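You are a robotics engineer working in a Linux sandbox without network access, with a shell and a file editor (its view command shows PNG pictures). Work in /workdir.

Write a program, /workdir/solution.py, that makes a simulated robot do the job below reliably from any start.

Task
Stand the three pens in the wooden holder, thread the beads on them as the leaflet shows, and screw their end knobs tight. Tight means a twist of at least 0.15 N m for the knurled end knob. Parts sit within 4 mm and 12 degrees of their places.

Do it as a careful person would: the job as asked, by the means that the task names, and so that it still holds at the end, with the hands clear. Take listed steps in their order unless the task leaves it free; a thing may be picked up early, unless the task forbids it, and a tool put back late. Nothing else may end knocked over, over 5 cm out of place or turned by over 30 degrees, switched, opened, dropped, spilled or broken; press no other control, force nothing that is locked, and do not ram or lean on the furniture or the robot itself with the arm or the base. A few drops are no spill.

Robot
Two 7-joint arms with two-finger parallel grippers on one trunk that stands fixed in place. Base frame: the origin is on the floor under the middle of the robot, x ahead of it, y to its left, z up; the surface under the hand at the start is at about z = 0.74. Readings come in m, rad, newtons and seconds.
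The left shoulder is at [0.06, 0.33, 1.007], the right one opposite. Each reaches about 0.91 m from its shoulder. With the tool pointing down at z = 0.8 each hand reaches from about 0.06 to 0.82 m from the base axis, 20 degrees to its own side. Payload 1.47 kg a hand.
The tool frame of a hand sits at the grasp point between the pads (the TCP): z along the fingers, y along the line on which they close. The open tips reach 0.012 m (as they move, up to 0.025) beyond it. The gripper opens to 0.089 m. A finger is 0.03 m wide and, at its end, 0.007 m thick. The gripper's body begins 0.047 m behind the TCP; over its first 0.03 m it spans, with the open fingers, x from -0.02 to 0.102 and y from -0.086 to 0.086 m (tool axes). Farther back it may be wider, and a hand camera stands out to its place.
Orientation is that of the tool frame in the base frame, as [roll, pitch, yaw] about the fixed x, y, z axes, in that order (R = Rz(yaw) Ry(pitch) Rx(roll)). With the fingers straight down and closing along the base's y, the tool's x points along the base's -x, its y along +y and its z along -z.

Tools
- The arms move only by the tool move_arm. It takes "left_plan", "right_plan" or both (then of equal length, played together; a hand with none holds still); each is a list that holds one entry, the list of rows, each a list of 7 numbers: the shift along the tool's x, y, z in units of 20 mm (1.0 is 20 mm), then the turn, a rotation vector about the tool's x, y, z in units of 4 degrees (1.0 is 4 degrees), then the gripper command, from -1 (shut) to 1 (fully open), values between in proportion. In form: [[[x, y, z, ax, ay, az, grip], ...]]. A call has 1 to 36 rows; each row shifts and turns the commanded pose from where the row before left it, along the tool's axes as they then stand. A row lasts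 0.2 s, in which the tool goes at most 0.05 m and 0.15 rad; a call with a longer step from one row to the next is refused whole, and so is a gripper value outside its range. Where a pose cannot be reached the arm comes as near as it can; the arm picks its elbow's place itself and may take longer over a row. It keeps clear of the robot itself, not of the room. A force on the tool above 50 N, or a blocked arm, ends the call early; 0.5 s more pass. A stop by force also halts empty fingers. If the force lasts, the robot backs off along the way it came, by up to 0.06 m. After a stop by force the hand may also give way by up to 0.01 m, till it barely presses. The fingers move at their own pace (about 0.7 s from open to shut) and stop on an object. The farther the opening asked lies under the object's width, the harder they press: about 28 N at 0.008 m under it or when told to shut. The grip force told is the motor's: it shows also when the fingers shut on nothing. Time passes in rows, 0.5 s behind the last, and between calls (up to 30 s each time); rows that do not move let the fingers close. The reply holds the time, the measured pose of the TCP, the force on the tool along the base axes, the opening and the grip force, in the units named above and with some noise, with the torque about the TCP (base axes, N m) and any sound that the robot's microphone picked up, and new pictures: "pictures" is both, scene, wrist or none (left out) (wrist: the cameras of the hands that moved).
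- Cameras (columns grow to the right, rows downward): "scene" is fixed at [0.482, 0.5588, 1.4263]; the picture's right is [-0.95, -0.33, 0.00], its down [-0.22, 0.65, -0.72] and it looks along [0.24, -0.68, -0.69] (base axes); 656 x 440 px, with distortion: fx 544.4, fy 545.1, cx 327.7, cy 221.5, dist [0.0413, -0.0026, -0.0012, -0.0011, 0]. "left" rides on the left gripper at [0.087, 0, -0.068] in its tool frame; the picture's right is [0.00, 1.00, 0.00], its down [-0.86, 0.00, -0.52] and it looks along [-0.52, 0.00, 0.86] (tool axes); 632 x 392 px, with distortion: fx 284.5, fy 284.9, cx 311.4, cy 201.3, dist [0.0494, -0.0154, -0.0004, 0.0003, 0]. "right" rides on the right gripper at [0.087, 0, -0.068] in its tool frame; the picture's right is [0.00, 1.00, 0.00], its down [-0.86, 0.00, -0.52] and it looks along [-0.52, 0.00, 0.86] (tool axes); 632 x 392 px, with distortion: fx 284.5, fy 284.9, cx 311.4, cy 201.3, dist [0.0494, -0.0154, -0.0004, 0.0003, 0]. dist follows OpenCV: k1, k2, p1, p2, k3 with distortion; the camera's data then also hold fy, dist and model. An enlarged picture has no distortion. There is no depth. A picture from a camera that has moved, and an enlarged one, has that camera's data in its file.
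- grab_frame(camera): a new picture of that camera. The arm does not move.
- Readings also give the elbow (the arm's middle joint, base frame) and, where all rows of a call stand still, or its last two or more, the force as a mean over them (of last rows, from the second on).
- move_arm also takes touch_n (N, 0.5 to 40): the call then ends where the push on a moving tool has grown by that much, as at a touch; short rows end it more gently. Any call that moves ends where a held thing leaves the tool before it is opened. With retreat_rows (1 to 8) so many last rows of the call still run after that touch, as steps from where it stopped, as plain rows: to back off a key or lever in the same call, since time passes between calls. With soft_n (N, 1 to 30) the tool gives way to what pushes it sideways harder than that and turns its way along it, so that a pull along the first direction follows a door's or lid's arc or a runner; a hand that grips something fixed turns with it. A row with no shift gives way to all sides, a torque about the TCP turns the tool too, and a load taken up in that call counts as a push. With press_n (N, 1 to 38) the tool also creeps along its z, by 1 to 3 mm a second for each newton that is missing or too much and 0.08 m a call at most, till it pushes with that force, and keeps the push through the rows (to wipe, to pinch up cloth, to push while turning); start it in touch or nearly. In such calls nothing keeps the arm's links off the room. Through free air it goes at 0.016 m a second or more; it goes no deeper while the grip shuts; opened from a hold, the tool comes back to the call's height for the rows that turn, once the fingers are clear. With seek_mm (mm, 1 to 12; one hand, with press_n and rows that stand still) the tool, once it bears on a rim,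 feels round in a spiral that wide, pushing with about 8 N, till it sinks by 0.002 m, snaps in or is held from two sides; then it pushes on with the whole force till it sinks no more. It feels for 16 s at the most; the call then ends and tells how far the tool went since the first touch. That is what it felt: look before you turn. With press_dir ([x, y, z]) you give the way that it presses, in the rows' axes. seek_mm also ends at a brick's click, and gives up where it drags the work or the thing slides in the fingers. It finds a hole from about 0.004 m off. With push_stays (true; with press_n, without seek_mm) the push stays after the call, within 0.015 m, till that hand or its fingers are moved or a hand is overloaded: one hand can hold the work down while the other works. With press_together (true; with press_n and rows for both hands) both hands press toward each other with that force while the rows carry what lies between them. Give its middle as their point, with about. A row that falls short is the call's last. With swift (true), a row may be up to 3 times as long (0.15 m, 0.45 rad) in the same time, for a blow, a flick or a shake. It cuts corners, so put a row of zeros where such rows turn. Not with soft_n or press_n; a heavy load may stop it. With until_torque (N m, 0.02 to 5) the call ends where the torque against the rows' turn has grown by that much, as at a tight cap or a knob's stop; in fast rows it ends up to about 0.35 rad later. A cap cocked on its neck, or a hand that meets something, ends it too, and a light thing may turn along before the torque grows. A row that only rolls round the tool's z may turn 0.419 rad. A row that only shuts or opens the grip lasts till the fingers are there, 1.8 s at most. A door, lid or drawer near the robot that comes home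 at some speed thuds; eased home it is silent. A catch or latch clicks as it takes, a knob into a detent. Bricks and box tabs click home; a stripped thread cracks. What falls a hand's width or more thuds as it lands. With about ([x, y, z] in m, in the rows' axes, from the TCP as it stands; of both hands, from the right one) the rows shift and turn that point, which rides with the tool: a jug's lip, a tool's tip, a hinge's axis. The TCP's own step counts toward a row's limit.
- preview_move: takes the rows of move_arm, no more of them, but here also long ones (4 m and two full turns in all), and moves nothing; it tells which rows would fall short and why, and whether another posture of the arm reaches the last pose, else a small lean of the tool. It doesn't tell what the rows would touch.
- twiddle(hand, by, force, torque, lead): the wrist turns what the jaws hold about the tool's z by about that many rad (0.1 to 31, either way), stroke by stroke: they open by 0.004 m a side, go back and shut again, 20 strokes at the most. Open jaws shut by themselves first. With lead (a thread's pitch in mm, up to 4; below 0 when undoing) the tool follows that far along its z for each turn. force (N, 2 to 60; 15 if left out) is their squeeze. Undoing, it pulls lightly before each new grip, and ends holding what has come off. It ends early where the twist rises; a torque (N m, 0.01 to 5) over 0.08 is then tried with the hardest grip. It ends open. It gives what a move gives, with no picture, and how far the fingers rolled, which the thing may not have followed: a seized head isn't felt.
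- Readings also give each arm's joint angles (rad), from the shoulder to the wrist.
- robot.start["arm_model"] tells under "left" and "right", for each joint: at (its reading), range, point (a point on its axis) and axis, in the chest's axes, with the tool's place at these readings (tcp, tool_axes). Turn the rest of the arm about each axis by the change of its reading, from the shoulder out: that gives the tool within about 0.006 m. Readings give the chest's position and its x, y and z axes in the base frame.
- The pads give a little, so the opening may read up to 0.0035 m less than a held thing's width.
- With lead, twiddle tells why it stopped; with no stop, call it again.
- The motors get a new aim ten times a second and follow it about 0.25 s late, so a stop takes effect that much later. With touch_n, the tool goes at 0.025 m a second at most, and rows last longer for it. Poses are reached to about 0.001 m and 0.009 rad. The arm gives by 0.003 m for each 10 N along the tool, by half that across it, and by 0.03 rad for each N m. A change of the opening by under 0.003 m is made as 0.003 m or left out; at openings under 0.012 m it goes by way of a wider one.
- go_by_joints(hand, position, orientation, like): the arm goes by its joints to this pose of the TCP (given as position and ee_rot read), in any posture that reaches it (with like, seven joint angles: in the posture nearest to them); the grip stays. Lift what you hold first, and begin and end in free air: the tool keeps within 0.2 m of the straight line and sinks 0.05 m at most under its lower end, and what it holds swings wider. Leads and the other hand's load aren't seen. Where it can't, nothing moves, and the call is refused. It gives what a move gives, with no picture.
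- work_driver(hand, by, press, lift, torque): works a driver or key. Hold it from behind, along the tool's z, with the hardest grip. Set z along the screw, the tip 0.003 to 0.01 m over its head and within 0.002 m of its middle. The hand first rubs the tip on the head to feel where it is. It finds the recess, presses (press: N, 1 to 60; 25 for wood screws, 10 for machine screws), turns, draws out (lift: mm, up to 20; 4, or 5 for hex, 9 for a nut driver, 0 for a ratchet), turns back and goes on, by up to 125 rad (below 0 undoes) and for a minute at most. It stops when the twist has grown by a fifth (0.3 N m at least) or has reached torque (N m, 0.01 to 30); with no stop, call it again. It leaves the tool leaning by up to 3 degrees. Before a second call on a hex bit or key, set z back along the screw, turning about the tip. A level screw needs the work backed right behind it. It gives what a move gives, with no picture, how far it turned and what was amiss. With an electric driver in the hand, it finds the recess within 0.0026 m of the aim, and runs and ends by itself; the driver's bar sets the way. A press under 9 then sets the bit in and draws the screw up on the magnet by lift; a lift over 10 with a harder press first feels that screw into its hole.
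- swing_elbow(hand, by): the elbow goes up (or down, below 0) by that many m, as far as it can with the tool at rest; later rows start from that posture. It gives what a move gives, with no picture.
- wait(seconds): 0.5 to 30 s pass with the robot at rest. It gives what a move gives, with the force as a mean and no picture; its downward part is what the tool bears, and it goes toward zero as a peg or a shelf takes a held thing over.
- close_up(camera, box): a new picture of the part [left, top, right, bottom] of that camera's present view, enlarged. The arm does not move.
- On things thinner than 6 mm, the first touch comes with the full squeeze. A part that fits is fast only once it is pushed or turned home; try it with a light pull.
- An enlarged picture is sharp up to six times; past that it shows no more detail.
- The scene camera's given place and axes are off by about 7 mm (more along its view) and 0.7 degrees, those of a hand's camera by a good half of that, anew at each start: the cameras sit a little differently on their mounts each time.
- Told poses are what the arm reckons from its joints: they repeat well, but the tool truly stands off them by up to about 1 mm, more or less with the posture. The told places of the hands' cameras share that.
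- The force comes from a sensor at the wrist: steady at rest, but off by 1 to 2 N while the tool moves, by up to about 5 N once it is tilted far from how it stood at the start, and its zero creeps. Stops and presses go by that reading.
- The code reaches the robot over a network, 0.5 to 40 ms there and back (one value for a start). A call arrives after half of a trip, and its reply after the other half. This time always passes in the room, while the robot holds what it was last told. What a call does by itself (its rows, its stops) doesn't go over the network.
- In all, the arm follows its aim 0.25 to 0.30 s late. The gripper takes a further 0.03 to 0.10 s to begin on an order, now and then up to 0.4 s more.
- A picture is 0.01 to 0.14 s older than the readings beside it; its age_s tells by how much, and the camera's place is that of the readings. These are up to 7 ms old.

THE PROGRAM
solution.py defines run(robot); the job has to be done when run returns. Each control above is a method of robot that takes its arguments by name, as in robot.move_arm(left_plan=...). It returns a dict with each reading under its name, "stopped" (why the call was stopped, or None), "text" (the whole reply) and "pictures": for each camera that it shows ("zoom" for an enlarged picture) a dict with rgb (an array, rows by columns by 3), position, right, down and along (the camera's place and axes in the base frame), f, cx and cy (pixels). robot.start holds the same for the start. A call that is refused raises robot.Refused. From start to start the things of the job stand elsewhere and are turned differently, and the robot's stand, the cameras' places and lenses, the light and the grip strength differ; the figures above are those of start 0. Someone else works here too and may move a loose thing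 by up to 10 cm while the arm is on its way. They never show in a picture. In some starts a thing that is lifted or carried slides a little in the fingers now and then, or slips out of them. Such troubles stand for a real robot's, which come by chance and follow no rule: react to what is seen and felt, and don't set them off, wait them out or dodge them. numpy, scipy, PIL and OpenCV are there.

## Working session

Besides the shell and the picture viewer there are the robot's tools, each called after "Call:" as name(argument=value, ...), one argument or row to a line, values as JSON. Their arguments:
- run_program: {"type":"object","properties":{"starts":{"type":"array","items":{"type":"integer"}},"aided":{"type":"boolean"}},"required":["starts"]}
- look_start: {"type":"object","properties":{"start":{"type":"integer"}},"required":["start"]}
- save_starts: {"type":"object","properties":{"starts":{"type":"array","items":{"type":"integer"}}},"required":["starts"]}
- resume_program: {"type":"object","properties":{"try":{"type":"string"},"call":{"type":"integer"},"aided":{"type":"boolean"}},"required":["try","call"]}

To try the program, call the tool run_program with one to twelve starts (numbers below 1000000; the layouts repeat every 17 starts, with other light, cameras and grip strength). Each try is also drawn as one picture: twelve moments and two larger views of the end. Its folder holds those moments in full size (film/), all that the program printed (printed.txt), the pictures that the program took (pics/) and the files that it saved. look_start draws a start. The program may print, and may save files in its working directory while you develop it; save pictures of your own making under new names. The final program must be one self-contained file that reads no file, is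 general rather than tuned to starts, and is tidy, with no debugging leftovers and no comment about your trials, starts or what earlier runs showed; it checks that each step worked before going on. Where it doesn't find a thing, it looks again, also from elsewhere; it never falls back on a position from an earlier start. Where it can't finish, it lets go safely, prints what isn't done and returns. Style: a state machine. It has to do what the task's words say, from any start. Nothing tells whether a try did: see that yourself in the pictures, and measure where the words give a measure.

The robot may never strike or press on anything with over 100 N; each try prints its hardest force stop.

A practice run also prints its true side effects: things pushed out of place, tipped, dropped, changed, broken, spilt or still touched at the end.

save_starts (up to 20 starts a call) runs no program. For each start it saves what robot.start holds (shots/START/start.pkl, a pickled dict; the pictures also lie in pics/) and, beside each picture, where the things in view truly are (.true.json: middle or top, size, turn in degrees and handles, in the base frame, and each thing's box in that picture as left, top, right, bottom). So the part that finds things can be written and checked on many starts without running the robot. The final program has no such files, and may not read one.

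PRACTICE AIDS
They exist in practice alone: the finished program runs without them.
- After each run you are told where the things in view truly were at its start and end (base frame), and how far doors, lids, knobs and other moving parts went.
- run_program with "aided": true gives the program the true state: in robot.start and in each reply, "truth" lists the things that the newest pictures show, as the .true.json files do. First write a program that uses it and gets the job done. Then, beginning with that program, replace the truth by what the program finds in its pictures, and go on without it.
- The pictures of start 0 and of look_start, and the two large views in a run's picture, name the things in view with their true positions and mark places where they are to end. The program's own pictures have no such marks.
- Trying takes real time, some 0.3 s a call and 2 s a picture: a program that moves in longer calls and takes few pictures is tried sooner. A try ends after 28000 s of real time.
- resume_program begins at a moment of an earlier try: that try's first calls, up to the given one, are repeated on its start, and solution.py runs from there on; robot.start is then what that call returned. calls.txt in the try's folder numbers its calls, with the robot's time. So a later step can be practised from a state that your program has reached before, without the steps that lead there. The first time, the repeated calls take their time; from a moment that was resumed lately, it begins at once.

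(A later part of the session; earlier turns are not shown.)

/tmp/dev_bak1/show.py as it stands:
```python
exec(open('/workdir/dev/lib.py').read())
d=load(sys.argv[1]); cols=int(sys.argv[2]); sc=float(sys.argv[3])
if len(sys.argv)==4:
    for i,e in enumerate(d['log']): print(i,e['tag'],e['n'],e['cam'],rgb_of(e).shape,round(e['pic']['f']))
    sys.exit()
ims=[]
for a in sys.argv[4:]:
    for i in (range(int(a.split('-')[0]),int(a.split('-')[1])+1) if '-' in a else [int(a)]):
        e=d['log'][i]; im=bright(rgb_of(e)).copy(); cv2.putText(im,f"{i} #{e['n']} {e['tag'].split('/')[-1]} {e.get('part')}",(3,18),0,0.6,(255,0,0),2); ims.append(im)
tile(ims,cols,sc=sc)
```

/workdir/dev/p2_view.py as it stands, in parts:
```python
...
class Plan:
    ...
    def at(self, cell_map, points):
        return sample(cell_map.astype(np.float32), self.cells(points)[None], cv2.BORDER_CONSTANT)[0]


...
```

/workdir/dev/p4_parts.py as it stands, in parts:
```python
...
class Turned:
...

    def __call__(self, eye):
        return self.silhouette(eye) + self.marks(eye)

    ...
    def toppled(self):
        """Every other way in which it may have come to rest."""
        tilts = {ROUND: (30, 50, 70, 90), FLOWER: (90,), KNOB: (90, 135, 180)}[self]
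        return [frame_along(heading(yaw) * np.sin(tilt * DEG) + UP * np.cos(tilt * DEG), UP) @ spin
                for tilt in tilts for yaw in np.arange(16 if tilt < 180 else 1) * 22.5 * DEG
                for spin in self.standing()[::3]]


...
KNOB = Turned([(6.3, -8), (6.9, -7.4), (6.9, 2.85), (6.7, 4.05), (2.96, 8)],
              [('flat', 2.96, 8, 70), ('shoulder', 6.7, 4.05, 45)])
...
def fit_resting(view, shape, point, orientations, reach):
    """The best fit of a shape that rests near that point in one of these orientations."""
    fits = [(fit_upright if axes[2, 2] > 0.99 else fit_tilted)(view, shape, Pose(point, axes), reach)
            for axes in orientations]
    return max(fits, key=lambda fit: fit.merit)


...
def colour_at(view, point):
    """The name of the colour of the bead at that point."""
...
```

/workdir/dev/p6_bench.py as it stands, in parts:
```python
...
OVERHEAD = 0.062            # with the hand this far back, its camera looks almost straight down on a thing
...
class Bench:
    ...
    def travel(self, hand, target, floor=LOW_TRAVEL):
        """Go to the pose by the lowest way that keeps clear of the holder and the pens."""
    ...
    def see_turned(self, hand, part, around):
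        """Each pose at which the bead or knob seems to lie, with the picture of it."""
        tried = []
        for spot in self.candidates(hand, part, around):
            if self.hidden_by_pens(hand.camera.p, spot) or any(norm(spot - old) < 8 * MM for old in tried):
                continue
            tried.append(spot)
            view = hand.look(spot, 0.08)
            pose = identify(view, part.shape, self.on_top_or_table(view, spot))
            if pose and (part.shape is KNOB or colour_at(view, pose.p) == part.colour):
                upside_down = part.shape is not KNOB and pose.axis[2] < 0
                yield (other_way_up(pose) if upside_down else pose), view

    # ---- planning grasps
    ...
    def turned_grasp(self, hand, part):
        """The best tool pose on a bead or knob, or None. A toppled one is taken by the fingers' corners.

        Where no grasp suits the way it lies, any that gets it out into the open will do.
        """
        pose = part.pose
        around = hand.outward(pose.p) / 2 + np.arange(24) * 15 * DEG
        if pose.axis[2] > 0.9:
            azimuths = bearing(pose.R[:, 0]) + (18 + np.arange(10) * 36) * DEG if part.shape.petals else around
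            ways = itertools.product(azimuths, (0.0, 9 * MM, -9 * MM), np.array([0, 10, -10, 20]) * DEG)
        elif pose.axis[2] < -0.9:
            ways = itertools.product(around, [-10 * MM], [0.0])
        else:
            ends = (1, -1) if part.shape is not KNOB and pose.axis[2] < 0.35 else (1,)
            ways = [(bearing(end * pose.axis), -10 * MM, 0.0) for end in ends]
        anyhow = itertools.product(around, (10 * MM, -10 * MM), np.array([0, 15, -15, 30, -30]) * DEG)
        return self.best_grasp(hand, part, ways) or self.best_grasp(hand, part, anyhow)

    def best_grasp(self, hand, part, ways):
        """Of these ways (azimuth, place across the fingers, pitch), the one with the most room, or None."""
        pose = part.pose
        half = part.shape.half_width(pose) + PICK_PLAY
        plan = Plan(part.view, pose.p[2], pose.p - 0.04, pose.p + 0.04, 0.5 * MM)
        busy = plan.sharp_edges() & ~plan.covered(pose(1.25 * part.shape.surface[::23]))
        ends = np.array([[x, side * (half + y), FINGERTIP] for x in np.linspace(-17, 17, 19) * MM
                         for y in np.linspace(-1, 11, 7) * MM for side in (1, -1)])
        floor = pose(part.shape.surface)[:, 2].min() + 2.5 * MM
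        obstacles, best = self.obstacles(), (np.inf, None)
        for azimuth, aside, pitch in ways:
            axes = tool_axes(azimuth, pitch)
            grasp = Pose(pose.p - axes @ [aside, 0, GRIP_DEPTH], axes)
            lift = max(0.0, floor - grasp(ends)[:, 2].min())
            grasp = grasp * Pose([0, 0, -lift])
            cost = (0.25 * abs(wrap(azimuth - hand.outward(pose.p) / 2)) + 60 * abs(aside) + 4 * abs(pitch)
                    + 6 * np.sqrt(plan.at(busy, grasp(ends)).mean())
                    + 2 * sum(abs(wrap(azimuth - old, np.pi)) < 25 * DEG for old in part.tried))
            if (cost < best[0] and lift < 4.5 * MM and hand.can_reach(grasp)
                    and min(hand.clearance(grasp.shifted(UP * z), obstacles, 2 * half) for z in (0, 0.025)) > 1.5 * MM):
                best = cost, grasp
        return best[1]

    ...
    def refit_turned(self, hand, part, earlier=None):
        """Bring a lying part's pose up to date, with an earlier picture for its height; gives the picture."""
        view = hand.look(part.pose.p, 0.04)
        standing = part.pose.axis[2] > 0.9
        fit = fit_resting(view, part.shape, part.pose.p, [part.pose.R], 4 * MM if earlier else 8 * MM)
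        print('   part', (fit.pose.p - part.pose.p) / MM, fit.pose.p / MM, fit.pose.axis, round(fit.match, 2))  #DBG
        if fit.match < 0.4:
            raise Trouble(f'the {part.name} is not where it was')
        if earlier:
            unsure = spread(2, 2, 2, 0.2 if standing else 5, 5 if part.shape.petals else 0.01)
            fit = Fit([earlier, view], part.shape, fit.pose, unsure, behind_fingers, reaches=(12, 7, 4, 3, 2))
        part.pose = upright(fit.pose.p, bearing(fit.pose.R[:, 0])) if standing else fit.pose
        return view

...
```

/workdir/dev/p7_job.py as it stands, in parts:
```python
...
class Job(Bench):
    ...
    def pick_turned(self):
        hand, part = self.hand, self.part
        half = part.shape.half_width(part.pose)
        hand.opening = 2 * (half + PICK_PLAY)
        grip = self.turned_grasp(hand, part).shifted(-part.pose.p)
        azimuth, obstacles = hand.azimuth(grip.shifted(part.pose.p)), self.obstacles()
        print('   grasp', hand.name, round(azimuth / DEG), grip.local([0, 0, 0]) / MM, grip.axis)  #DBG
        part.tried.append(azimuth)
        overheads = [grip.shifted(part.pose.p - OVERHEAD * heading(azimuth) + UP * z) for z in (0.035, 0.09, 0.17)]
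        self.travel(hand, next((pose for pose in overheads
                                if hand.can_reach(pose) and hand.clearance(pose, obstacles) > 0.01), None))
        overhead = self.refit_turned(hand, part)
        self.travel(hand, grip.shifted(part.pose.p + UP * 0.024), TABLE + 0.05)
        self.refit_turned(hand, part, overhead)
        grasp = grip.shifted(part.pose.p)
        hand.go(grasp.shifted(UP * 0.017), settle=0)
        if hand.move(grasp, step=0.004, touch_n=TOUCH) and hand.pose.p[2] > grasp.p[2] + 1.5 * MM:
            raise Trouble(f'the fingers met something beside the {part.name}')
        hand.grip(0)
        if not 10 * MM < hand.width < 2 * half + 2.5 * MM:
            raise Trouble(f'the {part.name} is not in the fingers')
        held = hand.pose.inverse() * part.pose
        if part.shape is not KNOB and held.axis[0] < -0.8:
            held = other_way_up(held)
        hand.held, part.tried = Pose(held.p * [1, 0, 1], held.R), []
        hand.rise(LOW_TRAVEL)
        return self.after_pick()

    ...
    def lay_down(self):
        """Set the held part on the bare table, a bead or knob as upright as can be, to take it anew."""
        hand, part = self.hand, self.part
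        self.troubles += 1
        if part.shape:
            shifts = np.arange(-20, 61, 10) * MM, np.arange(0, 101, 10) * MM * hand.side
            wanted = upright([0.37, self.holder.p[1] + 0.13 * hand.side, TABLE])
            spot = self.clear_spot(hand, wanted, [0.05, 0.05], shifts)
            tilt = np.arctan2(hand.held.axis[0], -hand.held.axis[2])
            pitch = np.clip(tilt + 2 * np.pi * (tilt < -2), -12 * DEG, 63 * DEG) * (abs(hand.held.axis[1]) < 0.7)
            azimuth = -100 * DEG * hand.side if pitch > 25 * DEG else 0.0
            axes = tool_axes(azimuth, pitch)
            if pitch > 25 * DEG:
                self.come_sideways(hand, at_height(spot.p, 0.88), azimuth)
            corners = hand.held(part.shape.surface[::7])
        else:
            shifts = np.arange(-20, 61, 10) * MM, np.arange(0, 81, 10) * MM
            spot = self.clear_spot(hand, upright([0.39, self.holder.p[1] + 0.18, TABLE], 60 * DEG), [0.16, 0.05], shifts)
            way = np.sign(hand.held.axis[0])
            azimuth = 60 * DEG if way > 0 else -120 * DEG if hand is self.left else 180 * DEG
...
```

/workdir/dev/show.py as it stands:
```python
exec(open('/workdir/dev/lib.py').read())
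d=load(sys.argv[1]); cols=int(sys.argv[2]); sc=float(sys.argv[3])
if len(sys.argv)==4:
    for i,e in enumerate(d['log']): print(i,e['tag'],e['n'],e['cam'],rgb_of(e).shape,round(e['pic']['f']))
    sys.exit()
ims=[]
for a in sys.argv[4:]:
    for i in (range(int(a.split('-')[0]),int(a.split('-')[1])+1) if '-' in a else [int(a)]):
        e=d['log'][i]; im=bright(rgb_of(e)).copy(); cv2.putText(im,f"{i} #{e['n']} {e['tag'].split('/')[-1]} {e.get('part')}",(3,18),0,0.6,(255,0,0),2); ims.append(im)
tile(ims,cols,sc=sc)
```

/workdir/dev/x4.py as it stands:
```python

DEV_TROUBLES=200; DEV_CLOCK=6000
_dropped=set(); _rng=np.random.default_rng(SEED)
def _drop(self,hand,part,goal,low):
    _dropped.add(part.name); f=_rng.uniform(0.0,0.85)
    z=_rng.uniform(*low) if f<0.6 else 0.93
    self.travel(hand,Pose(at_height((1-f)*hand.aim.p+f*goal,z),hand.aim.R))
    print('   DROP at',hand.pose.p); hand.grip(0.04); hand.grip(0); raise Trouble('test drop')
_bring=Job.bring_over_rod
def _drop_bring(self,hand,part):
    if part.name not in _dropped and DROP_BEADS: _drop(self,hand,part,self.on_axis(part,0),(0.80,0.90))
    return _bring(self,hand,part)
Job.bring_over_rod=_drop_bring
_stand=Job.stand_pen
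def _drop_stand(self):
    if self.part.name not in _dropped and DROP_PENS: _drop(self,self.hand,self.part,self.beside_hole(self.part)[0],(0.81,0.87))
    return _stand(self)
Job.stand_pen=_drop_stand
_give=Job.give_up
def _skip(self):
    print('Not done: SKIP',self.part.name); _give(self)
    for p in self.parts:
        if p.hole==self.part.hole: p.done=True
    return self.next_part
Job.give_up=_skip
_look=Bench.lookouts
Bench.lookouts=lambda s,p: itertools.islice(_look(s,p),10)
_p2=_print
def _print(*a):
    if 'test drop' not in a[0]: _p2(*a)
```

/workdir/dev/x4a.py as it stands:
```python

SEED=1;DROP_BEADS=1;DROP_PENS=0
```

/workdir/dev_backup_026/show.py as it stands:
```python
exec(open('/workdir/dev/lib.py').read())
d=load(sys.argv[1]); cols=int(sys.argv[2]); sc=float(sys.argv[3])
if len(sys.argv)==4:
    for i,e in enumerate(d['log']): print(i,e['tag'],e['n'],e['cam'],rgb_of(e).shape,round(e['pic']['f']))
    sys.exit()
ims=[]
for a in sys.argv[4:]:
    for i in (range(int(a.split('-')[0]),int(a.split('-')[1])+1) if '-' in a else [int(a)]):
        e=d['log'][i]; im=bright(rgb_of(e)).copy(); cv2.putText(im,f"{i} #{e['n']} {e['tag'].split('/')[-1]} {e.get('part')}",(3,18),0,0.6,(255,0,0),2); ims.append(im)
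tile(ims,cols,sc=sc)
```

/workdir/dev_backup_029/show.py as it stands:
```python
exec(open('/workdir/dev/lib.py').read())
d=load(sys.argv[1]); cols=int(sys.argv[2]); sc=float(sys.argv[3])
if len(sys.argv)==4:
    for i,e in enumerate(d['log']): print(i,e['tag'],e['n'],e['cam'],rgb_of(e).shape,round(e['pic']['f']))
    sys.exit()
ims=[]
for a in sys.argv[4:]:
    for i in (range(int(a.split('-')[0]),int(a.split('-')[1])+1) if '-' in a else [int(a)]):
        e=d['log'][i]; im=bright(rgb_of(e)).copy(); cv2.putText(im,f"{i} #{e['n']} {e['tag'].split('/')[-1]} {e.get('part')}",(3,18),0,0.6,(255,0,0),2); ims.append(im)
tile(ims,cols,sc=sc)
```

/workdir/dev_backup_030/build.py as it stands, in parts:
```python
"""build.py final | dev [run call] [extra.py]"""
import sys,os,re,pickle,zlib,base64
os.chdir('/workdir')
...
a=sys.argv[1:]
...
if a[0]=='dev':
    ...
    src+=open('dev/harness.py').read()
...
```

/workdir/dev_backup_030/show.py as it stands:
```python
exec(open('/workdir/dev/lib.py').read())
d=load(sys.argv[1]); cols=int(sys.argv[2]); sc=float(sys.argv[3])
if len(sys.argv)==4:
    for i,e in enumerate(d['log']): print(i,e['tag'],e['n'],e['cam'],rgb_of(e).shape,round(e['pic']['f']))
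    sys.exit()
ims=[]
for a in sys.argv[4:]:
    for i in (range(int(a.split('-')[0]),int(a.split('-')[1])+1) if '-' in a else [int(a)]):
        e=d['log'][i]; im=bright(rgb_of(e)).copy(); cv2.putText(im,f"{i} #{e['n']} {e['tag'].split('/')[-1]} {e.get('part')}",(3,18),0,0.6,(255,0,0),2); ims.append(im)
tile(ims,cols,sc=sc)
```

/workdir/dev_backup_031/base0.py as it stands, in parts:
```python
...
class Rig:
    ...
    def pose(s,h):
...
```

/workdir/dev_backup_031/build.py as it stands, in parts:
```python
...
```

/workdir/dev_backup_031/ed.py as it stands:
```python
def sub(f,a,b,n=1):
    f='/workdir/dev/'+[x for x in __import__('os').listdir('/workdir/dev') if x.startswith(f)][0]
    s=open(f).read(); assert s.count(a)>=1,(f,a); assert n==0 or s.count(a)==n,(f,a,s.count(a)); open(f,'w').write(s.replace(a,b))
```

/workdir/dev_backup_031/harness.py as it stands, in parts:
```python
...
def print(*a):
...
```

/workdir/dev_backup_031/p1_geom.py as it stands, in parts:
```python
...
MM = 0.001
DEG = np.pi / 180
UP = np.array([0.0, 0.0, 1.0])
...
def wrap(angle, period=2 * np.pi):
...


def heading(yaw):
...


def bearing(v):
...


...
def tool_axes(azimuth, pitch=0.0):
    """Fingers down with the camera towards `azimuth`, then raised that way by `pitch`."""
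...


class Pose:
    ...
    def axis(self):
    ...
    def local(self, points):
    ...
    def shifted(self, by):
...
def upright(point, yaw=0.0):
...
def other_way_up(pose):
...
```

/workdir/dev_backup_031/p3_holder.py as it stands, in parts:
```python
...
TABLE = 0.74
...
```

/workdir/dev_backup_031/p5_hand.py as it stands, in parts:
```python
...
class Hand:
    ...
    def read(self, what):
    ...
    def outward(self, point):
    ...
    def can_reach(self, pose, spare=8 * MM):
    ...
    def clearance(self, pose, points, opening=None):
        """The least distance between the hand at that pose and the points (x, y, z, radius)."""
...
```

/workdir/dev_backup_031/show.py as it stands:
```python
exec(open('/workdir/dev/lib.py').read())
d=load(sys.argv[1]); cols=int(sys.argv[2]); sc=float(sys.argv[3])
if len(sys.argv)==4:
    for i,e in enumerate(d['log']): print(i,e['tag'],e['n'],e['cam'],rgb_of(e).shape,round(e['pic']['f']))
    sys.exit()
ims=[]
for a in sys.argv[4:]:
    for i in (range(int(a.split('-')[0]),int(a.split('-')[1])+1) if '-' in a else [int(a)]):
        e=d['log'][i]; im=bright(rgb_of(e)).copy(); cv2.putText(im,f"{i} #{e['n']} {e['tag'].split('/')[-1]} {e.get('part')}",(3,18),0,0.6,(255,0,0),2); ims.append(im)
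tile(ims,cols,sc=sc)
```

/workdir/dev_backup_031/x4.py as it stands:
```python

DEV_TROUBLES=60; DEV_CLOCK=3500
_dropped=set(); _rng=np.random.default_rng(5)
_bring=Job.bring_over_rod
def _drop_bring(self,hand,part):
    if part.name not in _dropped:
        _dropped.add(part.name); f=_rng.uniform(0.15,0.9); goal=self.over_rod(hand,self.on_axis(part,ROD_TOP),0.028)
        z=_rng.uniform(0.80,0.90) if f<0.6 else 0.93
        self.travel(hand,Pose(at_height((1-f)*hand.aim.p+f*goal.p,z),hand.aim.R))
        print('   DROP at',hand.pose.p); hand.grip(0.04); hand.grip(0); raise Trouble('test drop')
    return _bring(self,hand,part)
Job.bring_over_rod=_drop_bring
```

```bash
cd /workdir && grep -E '^==|DROP|grasp|part |Trouble' runs/034_start21/dbg.txt | awk '/^== 1[0-9][0-9] thread/{f=1} f' | cut -c1-130 | awk '/^== 359/{s=1} /^== 443/{s=0} !s' | grep -v -E 'recover|test drop' | head -120; python dev/show.py 034_start21 3 0.6 | awk '($3>325 && $3<356) || ($3>460 && $3<495) || ($3>835 && $3<870)' | cut -d' ' -f1-3 | tr '\n' ';'
```

```text
== 165 thread_bead white round bead t=240
   DROP at [ 0.516 -0.118  0.896]
== 171 find_part white round bead t=247
== 174 pick_turned white round bead t=250
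   grasp right 134 [-10.   0.  18.] [ 0.  0. -1.]
   part [-0.404 -0.817 -1.566] [ 498.88  -208.051  750.688] [-0.618  0.721  0.313] 0.48
   part [-1.042  0.389  0.38 ] [ 497.838 -207.662  751.068] [-0.573  0.787  0.228] 0.5
== 182 lay_down white round bead t=264
== 192 find_part white round bead t=290
== 195 pick_turned white round bead t=294
   grasp right -13 [10. -0. 18.] [ 0.  0. -1.]
   part [-0.776 -0.193 -1.619] [ 374.631 -109.398  750.484] [-0.072  0.738  0.671] 0.87
   part [ 0.339  0.375 -0.375] [ 374.969 -109.023  750.109] [-0.074  0.735  0.674] 0.9
== 203 lay_down white round bead t=307
== 210 find_part white round bead t=321
== 213 pick_turned white round bead t=323
   grasp right 18 [-10.   0.  18.] [ 0.  0. -1.]
   part [-0.435  0.091 -1.536] [ 370.215 -112.171  750.553] [-0.034  0.74   0.671] 0.86
   part [ 0.254  0.421 -0.216] [ 370.469 -111.75   750.337] [-0.035  0.74   0.672] 0.87
== 221 lay_down white round bead t=336
== 228 find_part white round bead t=351
== 231 pick_turned white round bead t=353
   grasp right 75 [-10.  -0.  18.] [ 0.  0. -1.]
   part [-0.674  0.377 -1.281] [ 371.013 -111.737  750.807] [0.188 0.714 0.675] 0.91
   part [0.009 0.681 0.008] [ 371.022 -111.057  750.815] [0.192 0.717 0.67 ] 0.83
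== 239 lay_down white round bead t=366
== 249 find_part white round bead t=389
== 252 pick_turned white round bead t=393
   grasp right -12 [ 0.     0.    18.493] [ 0.  0. -1.]
   part [-0.739 -0.226 -1.064] [ 369.846 -112.66   749.546] [0.002 0.001 1.   ] 0.91
   part [ 0.333 -0.011 -0.433] [ 370.179 -112.672  749.114] [-0.001  0.002  1.   ] 0.83
== 260 thread_bead white round bead t=404
== 273 find_part orange round bead t=420
== 276 pick_turned orange round bead t=423
   grasp right 4 [ 0.     0.    18.487] [ 0.  0. -1.]
   part [ 0.168 -0.079  0.625] [ 577.546 -255.475  753.421] [0.001 0.002 1.   ] 0.98
   part [-0.235 -0.049 -0.791] [ 577.312 -255.524  752.63 ] [0.011 0.001 1.   ] 0.86
== 284 thread_bead orange round bead t=433
   DROP at [ 0.558 -0.222  0.894]
== 291 find_part orange round bead t=442
== 294 pick_turned orange round bead t=444
   grasp right 21 [ 0.     0.    18.486] [ 0.  0. -1.]
   part [0.191 0.189 0.922] [ 557.043 -222.21   753.248] [0.    0.003 1.   ] 0.98
   part [-0.191 -0.122 -0.554] [ 556.852 -222.332  752.694] [0.01  0.001 1.   ] 0.81
== 302 thread_bead orange round bead t=454
== 315 find_part green round bead t=471
== 318 pick_turned green round bead t=474
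   grasp right 9 [ 0.     0.    18.465] [ 0.  0. -1.]
   part [ 0.4   -0.339  1.224] [ 576.701 -164.307  752.971] [ 0.003 -0.001  1.   ] 0.98
   part [ 0.171  0.347 -0.278] [ 576.872 -163.96   752.693] [0.008 0.    1.   ] 0.88
== 326 thread_bead green round bead t=484
   DROP at [ 0.548 -0.112  0.842]
== 332 find_part green round bead t=491
== 335 pick_turned green round bead t=494
   grasp right 36 [-10.  -0.  18.] [ 0.  0. -1.]
   part [ 0.028 -0.004  0.409] [ 546.001 -112.776  754.077] [0.786 0.564 0.253] 0.93
   part [0.354 0.516 0.433] [ 546.354 -112.26   754.51 ] [0.788 0.564 0.248] 0.86
Trouble: the fingers met something beside the green round bead.
== 343 find_part green round bead t=505
== 346 pick_turned green round bead t=508
   grasp right 35 [-10.  -0.  18.] [ 0.  0. -1.]
   part [-0.014  0.313  0.489] [ 546.161 -112.649  754.379] [0.786 0.564 0.253] 0.94
   part [0.219 0.309 0.072] [ 546.38  -112.34   754.451] [0.787 0.565 0.248] 0.87
Trouble: the fingers met something beside the green round bead.
== 356 find_part green round bead t=524
== 443 give_up green round bead t=657
== 445 find_part red flower bead t=659
== 448 pick_turned red flower bead t=662
   grasp right -35 [-9.    -0.    18.494] [ 0.  0. -1.]
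   part [-0.083 -0.289  1.261] [ 576.02  -117.956  752.494] [-0.    -0.003  1.   ] 0.97
   part [ 0.236 -0.06  -0.203] [ 576.256 -118.016  752.29 ] [-0.004  0.002  1.   ] 0.97
== 456 thread_bead red flower bead t=672
   DROP at [ 0.428 -0.035  0.929]
== 462 find_part red flower bead t=680
== 465 pick_turned red flower bead t=683
   grasp right 12 [10.  0. 18.] [-0.253 -0.056 -0.966]
   part [0. 0. 0.] [ 313.007 -212.324  751.945] [-0.422 -0.898  0.119] 0.0
Trouble: the red flower bead is not where it was.
== 469 find_part red flower bead t=691
== 472 pick_turned red flower bead t=693
   grasp right -18 [10. -0. 18.] [-0.247  0.078 -0.966]
   part [0. 0. 0.] [ 313.484 -213.153  752.282] [-0.427 -0.897  0.118] 0.0
Trouble: the red flower bead is not where it was.
== 479 find_part red flower bead t=706
== 482 pick_turned red flower bead t=708
   grasp right 42 [10. -0. 18.] [-0.191 -0.174 -0.966]
   part [0. 0. 0.] [ 313.434 -213.137  752.444] [-0.426 -0.897  0.116] 0.0
Trouble: the red flower bead is not where it was.
== 488 find_part red flower bead t=719
== 491 pick_turned red flower bead t=722
   grasp right 72 [-10.      0.     22.424] [-0.078 -0.247 -0.966]
   part [-0.786 -0.177 -0.685] [ 313.05  -213.107  751.692] [-0.443 -0.892  0.092] 0.94
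   part [-0.262 -0.182 -0.397] [ 312.787 -213.289  751.295] [-0.432 -0.894  0.117] 0.87
== 499 lay_down red flower bead t=735
== 509 find_part red flower bead t=759
== 512 pick_turned red flower bead t=763
   grasp right -24 [ 0.     0.    18.493] [ 0.  0. -1.]
   part [ 0.18  -0.158  1.14 ] [ 369.359 -113.083  748.753] [0.001 0.003 1.   ] 0.97
   part [-0.37   0.017 -0.488] [ 368.989 -113.066  748.264] [-0.003 -0.001  1.   ] 0.97
== 520 thread_bead red flower bead t=774
== 533 find_part white flower bead t=788
== 536 pick_turned white flower bead t=792
   grasp right 1 [ 0.     0.    18.464] [ 0.  0. -1.]
   part [-0.044  0.137  0.485] [ 697.366 -161.596  752.803] [0.001 0.003 1.   ] 0.92
   part [ 0.197  0.084 -0.121] [ 697.563 -161.512  752.682] [-0.001  0.004  1.   ] 0.83
== 544 thread_bead white flower bead t=802
   DROP at [ 0.599 -0.099  0.855]
== 550 find_part white flower bead t=810
== 553 pick_turned white flower bead t=812
   grasp right 40 [ 0.     0.    18.493] [ 0.  0. -1.]
   part [0.406 0.187 0.475] [ 599.282 -186.944  752.852] [0.001 0.003 1.   ] 0.92
   part [-0.059  0.186  0.051] [ 599.222 -186.758  752.903] [-0.001  0.002  1.   ] 0.83
== 561 thread_bead white flower bead t=822
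== 574 find_part yellow round bead t=838
== 578 pick_turned yellow round bead t=842
   grasp right -12 [ 0.     0.    18.471] [ 0.  0. -1.]
   part [0.144 0.46  1.683] [ 699.456 -253.514  753.192] [-0.001 -0.002  1.   ] 0.96
   part [ 0.168  0.185 -0.192] [ 699.625 -253.329  753.   ] [-0.002  0.001  1.   ] 0.91
== 586 thread_bead yellow round bead t=853
   DROP at [ 0.691 -0.247  0.875]
104 find_part/see_turned/candidates 334;105 find_part/see_turned 335;106 pick_turned/refit_turned 337;107 pick_turned/refit_turned 339;108 find_part/see_turned/candidates 345;109 find_part/see_turned 346;110 pick_turned/refit_turned 348;111 pick_turned/refit_turned 350;144 find_part/see_turned/candidates 464;145 find_part/see_turned 465;146 pick_turned/refit_turned 467;147 find_part/see_turned/candidates 471;148 find_part/see_turned 472;149 pick_turned/refit_turned 474;150 find_part/see_turned/candidates 481;151 find_part/see_turned 482;152 pick_turned/refit_turned 484;153 find_part/see_turned/candidates 490;154 find_part/see_turned 491;155 pick_turned/refit_turned 493;243 find_part/see_turned/candidates 838;244 find_part/see_turned 839;245 find_part/see_turned 840;246 find_part/see_turned 841;247 pick_turned/refit_turned 843;248 pick_turned/refit_turned 845;249 find_part/see_turned/candidates 849;250 find_part/see_turned 850;251 find_part/see_turned 851;252 find_part/see_turned 852;253 pick_turned/refit_turned 854;254 pick_turned/refit_turned 856;255 find_part/see_turned/candidates 862;256 find_part/see_turned 863;257 pick_turned/refit_turned 865;258 pick_turned/refit_turned 867;
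```

```bash
cd /workdir && python dev/show.py 034_start21 3 0.75 105 107 145 146 246 247 248 256 258; grep -E '^==|DROP|grasp|part |Trouble' runs/034_start21/dbg.txt | awk '/^== 6[5-9][0-9] /{f=1} f' | cut -c1-130 | grep -v -E 'recover|test drop|find_part' | head -70
```

```text
== 650 lay_down blue round bead t=933
== 660 pick_turned blue round bead t=950
   grasp right -12 [ 0.     0.    18.497] [ 0.  0. -1.]
   part [-0.247  0.057 -0.119] [ 367.969 -112.135  749.172] [0.001 0.    1.   ] 0.97
   part [ 0.349  0.027 -0.173] [ 368.318 -112.108  748.999] [-0.     0.001  1.   ] 0.91
== 668 thread_bead blue round bead t=960
== 686 pick_turned knob of the pink pen t=980
   grasp left -21 [ 0.     0.    18.453] [ 0.  0. -1.]
   part [-0.24   0.498 -1.347] [548.936 229.587 752.518] [0.004 0.001 1.   ] 0.95
   part [-5.129 -1.053  0.223] [543.807 228.534 752.74 ] [-0.001 -0.     1.   ] 0.13
Trouble: the knob of the pink pen is not where it was.
== 695 pick_turned knob of the pink pen t=990
   grasp left -78 [ 0.     0.    18.439] [ 0.  0. -1.]
   part [-0.414  0.739  0.318] [551.063 285.836 752.812] [ 0.002 -0.009  1.   ] 0.9
   part [-0.031 -0.087 -0.967] [551.032 285.749 751.846] [ 0.004 -0.008  1.   ] 0.74
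== 703 start_knob knob of the pink pen t=1000
   DROP at [0.424 0.096 0.93 ]
== 714 pick_turned knob of the pink pen t=1012
   grasp left -84 [ 0.     0.    18.446] [ 0.  0. -1.]
   part [-0.433  0.858 -0.062] [546.113 173.367 752.444] [ 0.001 -0.004  1.   ] 0.96
   part [ 0.306  0.192 -0.689] [546.419 173.559 751.755] [ 0.002 -0.01   1.   ] 0.56
== 722 start_knob knob of the pink pen t=1025
== 735 hold_pen knob of the pink pen t=1045
== 743 run_down knob of the pink pen t=1062
== 786 tighten_knob knob of the pink pen t=1136
== 822 pick_turned knob of the teal pen t=1188
   grasp left -8 [ 9.     0.    18.446] [ 0.  0. -1.]
   part [-0.076  0.584  0.317] [587.939 171.083 752.899] [0.004 0.002 1.   ] 0.81
   part [ 0.375  0.153 -0.216] [588.314 171.236 752.684] [0.007 0.004 1.   ] 0.68
== 830 start_knob knob of the teal pen t=1198
   DROP at [0.537 0.133 0.845]
== 841 pick_turned knob of the teal pen t=1208
   grasp left 108 [-10.     -0.     18.255] [ 0.  0. -1.]
   part [ 2.147 -0.246  2.102] [548.133 147.773 748.313] [-0.159  0.539 -0.827] 0.55
   part [-1.404 -2.371  1.594] [546.729 145.402 749.907] [-0.15   0.514 -0.845] 0.39
Trouble: the knob of the teal pen is not where it was.
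== 852 pick_turned knob of the teal pen t=1230
   grasp left 103 [-10.     -0.     18.578] [ 0.  0. -1.]
   part [ 1.217 -0.056  0.177] [547.907 147.488 747.997] [-0.108  0.596 -0.796] 0.53
   part [-0.509 -1.081  1.428] [547.398 146.407 749.425] [-0.078  0.627 -0.775] 0.25
Trouble: the knob of the teal pen is not where it was.
== 863 pick_turned knob of the teal pen t=1256
   grasp left 100 [-10.      0.     18.534] [ 0.  0. -1.]
   part [ 0.417  0.984 -1.704] [547.887 148.363 750.108] [-0.098  0.662 -0.743] 0.6
   part [-0.783 -0.371  1.283] [547.104 147.992 751.391] [-0.061  0.69  -0.722] 0.24
Trouble: the knob of the teal pen is not where it was.
== 874 pick_turned knob of the teal pen t=1277
   grasp left 96 [-10.     -0.     18.846] [ 0.  0. -1.]
   part [-0.079  0.657 -1.361] [547.904 147.731 751.355] [-0.045  0.745 -0.665] 0.61
   part [-1.418 -3.406  1.907] [546.485 144.325 753.262] [-0.035  0.758 -0.651] 0.25
Trouble: the knob of the teal pen is not where it was.
== 885 pick_turned knob of the teal pen t=1298
   grasp left 100 [-10.      0.     18.564] [ 0.  0. -1.]
   part [-0.134  1.412  0.269] [547.584 148.587 752.275] [-0.102  0.623 -0.775] 0.54
   part [-0.471 -0.057  0.438] [547.112 148.529 752.713] [-0.073  0.673 -0.737] 0.21
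Trouble: the knob of the teal pen is not where it was.
== 911 pick_turned knob of the teal pen t=1341
   grasp left -20 [-10.     -0.     18.171] [ 0.  0. -1.]
   part [-2.343 -2.775  1.527] [341.338  93.014 756.099] [-0.147 -0.06  -0.987] 0.53
   part [ 3.321 -0.122 -2.265] [344.66   92.893 753.833] [-0.145 -0.049 -0.988] 0.37
Trouble: the knob of the teal pen is not where it was.
== 937 pick_turned knob of the teal pen t=1396
   grasp left 87 [-10.     -0.     19.457] [ 0.  0. -1.]
   part [-0.121  0.778 -1.041] [547.173 147.609 750.392] [0.086 0.995 0.043] 0.71
   part [-0.264  0.412  0.905] [546.909 148.02  751.296] [0.086 0.996 0.022] 0.89
== 945 lay_down knob of the teal pen t=1410
== 961 pick_turned knob of the teal pen t=1441
   grasp left -15 [ 0.     0.    18.433] [ 0.  0. -1.]
   part [-0.039  0.384  0.695] [370.929 148.376 750.545] [ 0.011 -0.001  1.   ] 0.76
   part [-0.492  0.309 -2.706] [370.437 148.685 747.838] [ 0.014 -0.002  1.   ] 0.77
```

View /workdir/v/a.png

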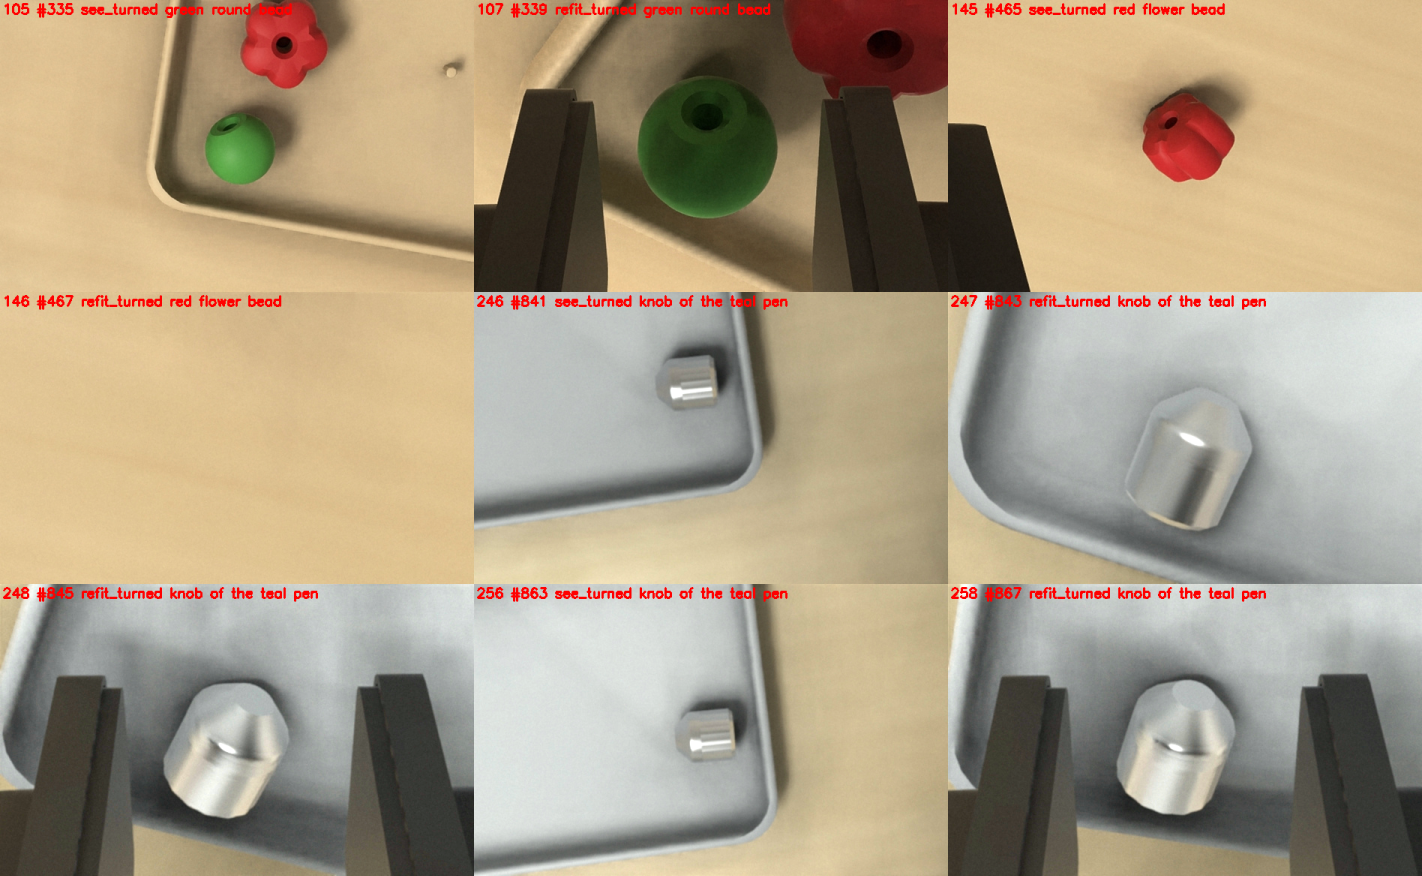

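```bash
cd /workdir && cat > /tmp/e.py <<'E'
exec(open('dev/ed.py').read())
sub('p6','''        return self.best_grasp(hand, part, ways) or self.best_grasp(hand, part, anyhow)

    def best_grasp(self, hand, part, ways):
        """Of these ways (azimuth, place across the fingers, pitch), the one with the most room, or None."""
''','''        return self.best_grasp(hand, part, [(0.0, *way) for way in ways] + [(1.8, *way) for way in anyhow])

    def best_grasp(self, hand, part, ways):
        """Of these ways (drawback, azimuth, place across the fingers, pitch), the one with the most room."""
''')
sub('p6','for azimuth, aside, pitch in ways:','for cost, azimuth, aside, pitch in ways:')
sub('p6','''            cost = (0.25 * abs(wrap(azimuth - hand.outward(pose.p) / 2)) + 60 * abs(aside) + 4 * abs(pitch)
                    + 6 * np.sqrt(plan.at(busy, grasp(ends)).mean())
                    + 2 * sum(''','''            cost += (0.25 * abs(wrap(azimuth - hand.outward(pose.p) / 2)) + 60 * abs(aside) + 4 * abs(pitch)
                     + 6 * np.sqrt(plan.at(busy, grasp(ends)).mean())
                     + 2 * sum(''')
sub('p6','''        fit = fit_resting(view, part.shape, part.pose.p, [part.pose.R], 4 * MM if earlier else 8 * MM)
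''','''        orientations = [part.pose.R] + ([] if standing or earlier else part.shape.toppled())
        fit = fit_resting(view, part.shape, part.pose.p, orientations, 4 * MM if earlier else 8 * MM)
''')
sub('p7','''        grip = self.turned_grasp(hand, part).shifted(-part.pose.p)
        azimuth, obstacles = hand.azimuth(grip.shifted(part.pose.p)), self.obstacles()
        print('   grasp', hand.name, round(azimuth / DEG), grip.local([0, 0, 0]) / MM, grip.axis)  #DBG
        part.tried.append(azimuth)
        overheads = [grip.shifted(part.pose.p - OVERHEAD * heading(azimuth) + UP * z) for z in (0.035, 0.09, 0.17)]
        self.travel(hand, next((pose for pose in overheads
                                if hand.can_reach(pose) and hand.clearance(pose, obstacles) > 0.01), None))
        overhead = self.refit_turned(hand, part)
''','''        grasp, obstacles = self.turned_grasp(hand, part), self.obstacles()
        grip = grasp.shifted(-part.pose.p)
        overheads = [grasp.shifted(-OVERHEAD * heading(hand.azimuth(grasp)) - z * grasp.axis) for z in (0.035, 0.09, 0.17)]
        self.travel(hand, next((pose for pose in overheads
                                if hand.can_reach(pose) and hand.clearance(pose, obstacles) > 0.01), overheads[-1]))
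        overhead = self.refit_turned(hand, part)
        if part.pose.axis[2] < 0.9:
            grip = (self.turned_grasp(hand, part) or grasp).shifted(-part.pose.p)
        part.tried.append(hand.azimuth(grip.shifted(part.pose.p)))
        print('   grasp', hand.name, round(part.tried[-1] / DEG), grip.local([0, 0, 0]) / MM, grip.axis)  #DBG
''')
sub('p7','self.holder.p[1] + 0.13 * hand.side, TABLE])','self.holder.p[1] + 0.16 * hand.side, TABLE])')
sub('p7','np.arange(0, 101, 10) * MM * hand.side','np.arange(-30, 81, 10) * MM * hand.side')
sub('p7','''            azimuth = -100 * DEG * hand.side if pitch > 25 * DEG else 0.0
''','''            leaning = tool_axes(0.0, pitch) @ hand.held.axis
            # What tilt is left is turned to the front, from where the next grasp can take it up.
            ahead = np.clip(-bearing(leaning), -70 * DEG, 70 * DEG) * (leaning[2] < 0.9)
            azimuth = -100 * DEG * hand.side if pitch > 25 * DEG else ahead
''')
sub('p6','''            if pose and (part.shape is KNOB or colour_at(view, pose.p) == part.colour):
                upside_down = part.shape is not KNOB and pose.axis[2] < 0
                yield (other_way_up(pose) if upside_down else pose), view
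''','''            if pose and (part.shape is KNOB or colour_at(view, pose.p) == part.colour):
                yield part.shape.best_way_up(pose), view
''')
sub('p6','''        part.pose = upright(fit.pose.p, bearing(fit.pose.R[:, 0])) if standing else fit.pose
''','''        part.pose = upright(fit.pose.p, bearing(fit.pose.R[:, 0])) if standing else part.shape.best_way_up(fit.pose)
''')
sub('p4','''    def __call__(self, eye):
        return self.silhouette''','''    def best_way_up(self, pose):
        """The same pose, but with a bead's axis upward: its two ends are alike."""
        return other_way_up(pose) if self is not KNOB and pose.axis[2] < 0 else pose

    def __call__(self, eye):
        return self.silhouette''')
E
python /tmp/e.py && printf '\nSEED=2;DROP_BEADS=1;DROP_PENS=1\n' > dev/x4a.py; python dev/build.py dev dev/x4a.py dev/x4.py
```

```text
2179 lines
```

Call:
run_program(
  starts=[28],
  aided=true,
)

```text
start 28: the program ran to its end; ended at 1081 s after 756 calls; force stops 0; side effects: none; picture: runs/035_start28/film.png
truly, at the start (base frame, m): wooden pen holder middle [0.635, 0.086, 0.761], turned -175.0 degrees; pink bead pen middle [0.613, 0.3, 0.758], turned 1.0 degrees; white round bead middle [0.563, -0.15, 0.752], turned -93.0 degrees; red flower bead middle [0.507, -0.055, 0.752], turned -93.0 degrees; yellow round bead middle [0.621, -0.198, 0.752], turned -93.0 degrees; teal bead pen middle [0.614, 0.244, 0.758], turned 1.0 degrees; orange round bead middle [0.501, -0.193, 0.752], turned -93.0 degrees; white flower bead middle [0.625, -0.107, 0.752], turned -93.0 degrees; blue round bead middle [0.567, -0.058, 0.752], turned -93.0 degrees; purple bead pen middle [0.612, 0.356, 0.758], turned 1.0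 degrees; green round bead middle [0.505, -0.101, 0.752], turned -93.0 degrees; yellow flower bead middle [0.561, -0.196, 0.752], turned -93.0 degrees; pink round bead middle [0.627, -0.06, 0.752], turned -93.0 degrees; knurled end knob middle [0.51, 0.354, 0.752], turned 91.0 degrees; knurled end knob middle [0.511, 0.298, 0.752], turned 91.0 degrees; knurled end knob middle [0.512, 0.242, 0.752], turned 91.0 degrees
truly, at the end (base frame, m): wooden pen holder middle [0.414, 0.021, 0.761], turned -164.0 degrees; pink bead pen middle [0.469, 0.037, 0.816], turned -44.0 degrees; white round bead middle [0.483, -0.071, 0.753], turned -36.0 degrees; red flower bead middle [0.514, -0.066, 0.752], turned -5.0 degrees; yellow round bead middle [0.622, -0.197, 0.752], turned -93.0 degrees; teal bead pen middle [0.414, 0.021, 0.816], turned 13.0 degrees; orange round bead middle [0.414, 0.021, 0.84], turned -100.0 degrees; white flower bead middle [0.414, 0.022, 0.856], turned 99.0 degrees; blue round bead middle [0.415, 0.021, 0.872], turned -70.0 degrees; green round bead middle [0.507, -0.098, 0.752], turned -93.0 degrees; yellow flower bead middle [0.562, -0.194, 0.752], turned -93.0 degrees; pink round bead middle [0.63, -0.059, 0.752], turned -96.0 degrees; knurled end knob middle [0.415, 0.021, 0.888], turned -142.0 degrees; knurled end knob middle [0.438, 0.078, 0.747], turned -140.0 degrees; folded pink t-shirt middle [0.578, -0.381, 0.771], turned -89.0 degrees; grey pen tray middle [0.575, 0.284, 0.748], turned -88.0 degrees
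[112 pick_pen purple pen t=164]
Trouble: left arm: stopped in row 6 (left hand): the force on the tool changed by as much as was asked; the commanded pose now lies on the row's line, as far along as the tool got. [121 pick_pen purple pen t=176]
Trouble: left arm: stopped in row 6 (left hand): the force on the tool changed by as much as was asked; the commanded pose now lies on the row's line, as far along as the tool got. [132 pick_pen purple pen t=192]
Trouble: left arm: stopped in row 2 (left hand): the force on the tool changed by as much as was asked; the commanded pose now lies on the row's line, as far along as the tool got. [143 pick_pen purple pen t=208]
Trouble: left arm: stopped in row 5 (left hand): the force on the tool changed by as much as was asked; the commanded pose now lies on the row's line, as far along as the tool got. [154 pick_pen purple pen t=224]
Trouble: left arm: stopped in row 3 (left hand): the force on the tool changed by as much as was asked; the commanded pose now lies on the row's line, as far along as the tool got. [165 pick_pen purple pen t=239]
Not done: SKIP purple pen [169 give_up purple pen t=244]
Trouble: the teal pen does not go into its hole. [197 stand_pen teal pen t=277]
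Trouble: the fingers met something beside the white round bead. [306 pick_turned white round bead t=408]
Trouble: the fingers met something beside the white round bead. [317 pick_turned white round bead t=425]
Trouble: the fingers met something beside the white round bead. [330 pick_turned white round bead t=445]
Trouble: the fingers met something beside the white round bead. [343 pick_turned white round bead t=467]
Trouble: the fingers met something beside the white round bead. [356 pick_turned white round bead t=487]
Trouble: the fingers met something beside the white round bead. [369 pick_turned white round bead t=507]
Trouble: the fingers met something beside the white round bead. [382 pick_turned white round bead t=530]
Trouble: the fingers met something beside the white round bead. [395 pick_turned white round bead t=550]
Trouble: the fingers met something beside the white round bead. [408 pick_turned white round bead t=572]
Not done: SKIP white round bead [414 give_up white round bead t=582]
Trouble: the fingers met something beside the blue round bead. [541 pick_turned blue round bead t=748]
Trouble: the fingers met something beside the blue round bead. [552 pick_turned blue round bead t=767]
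All three pens are done. [754 finish  t=1075]
```

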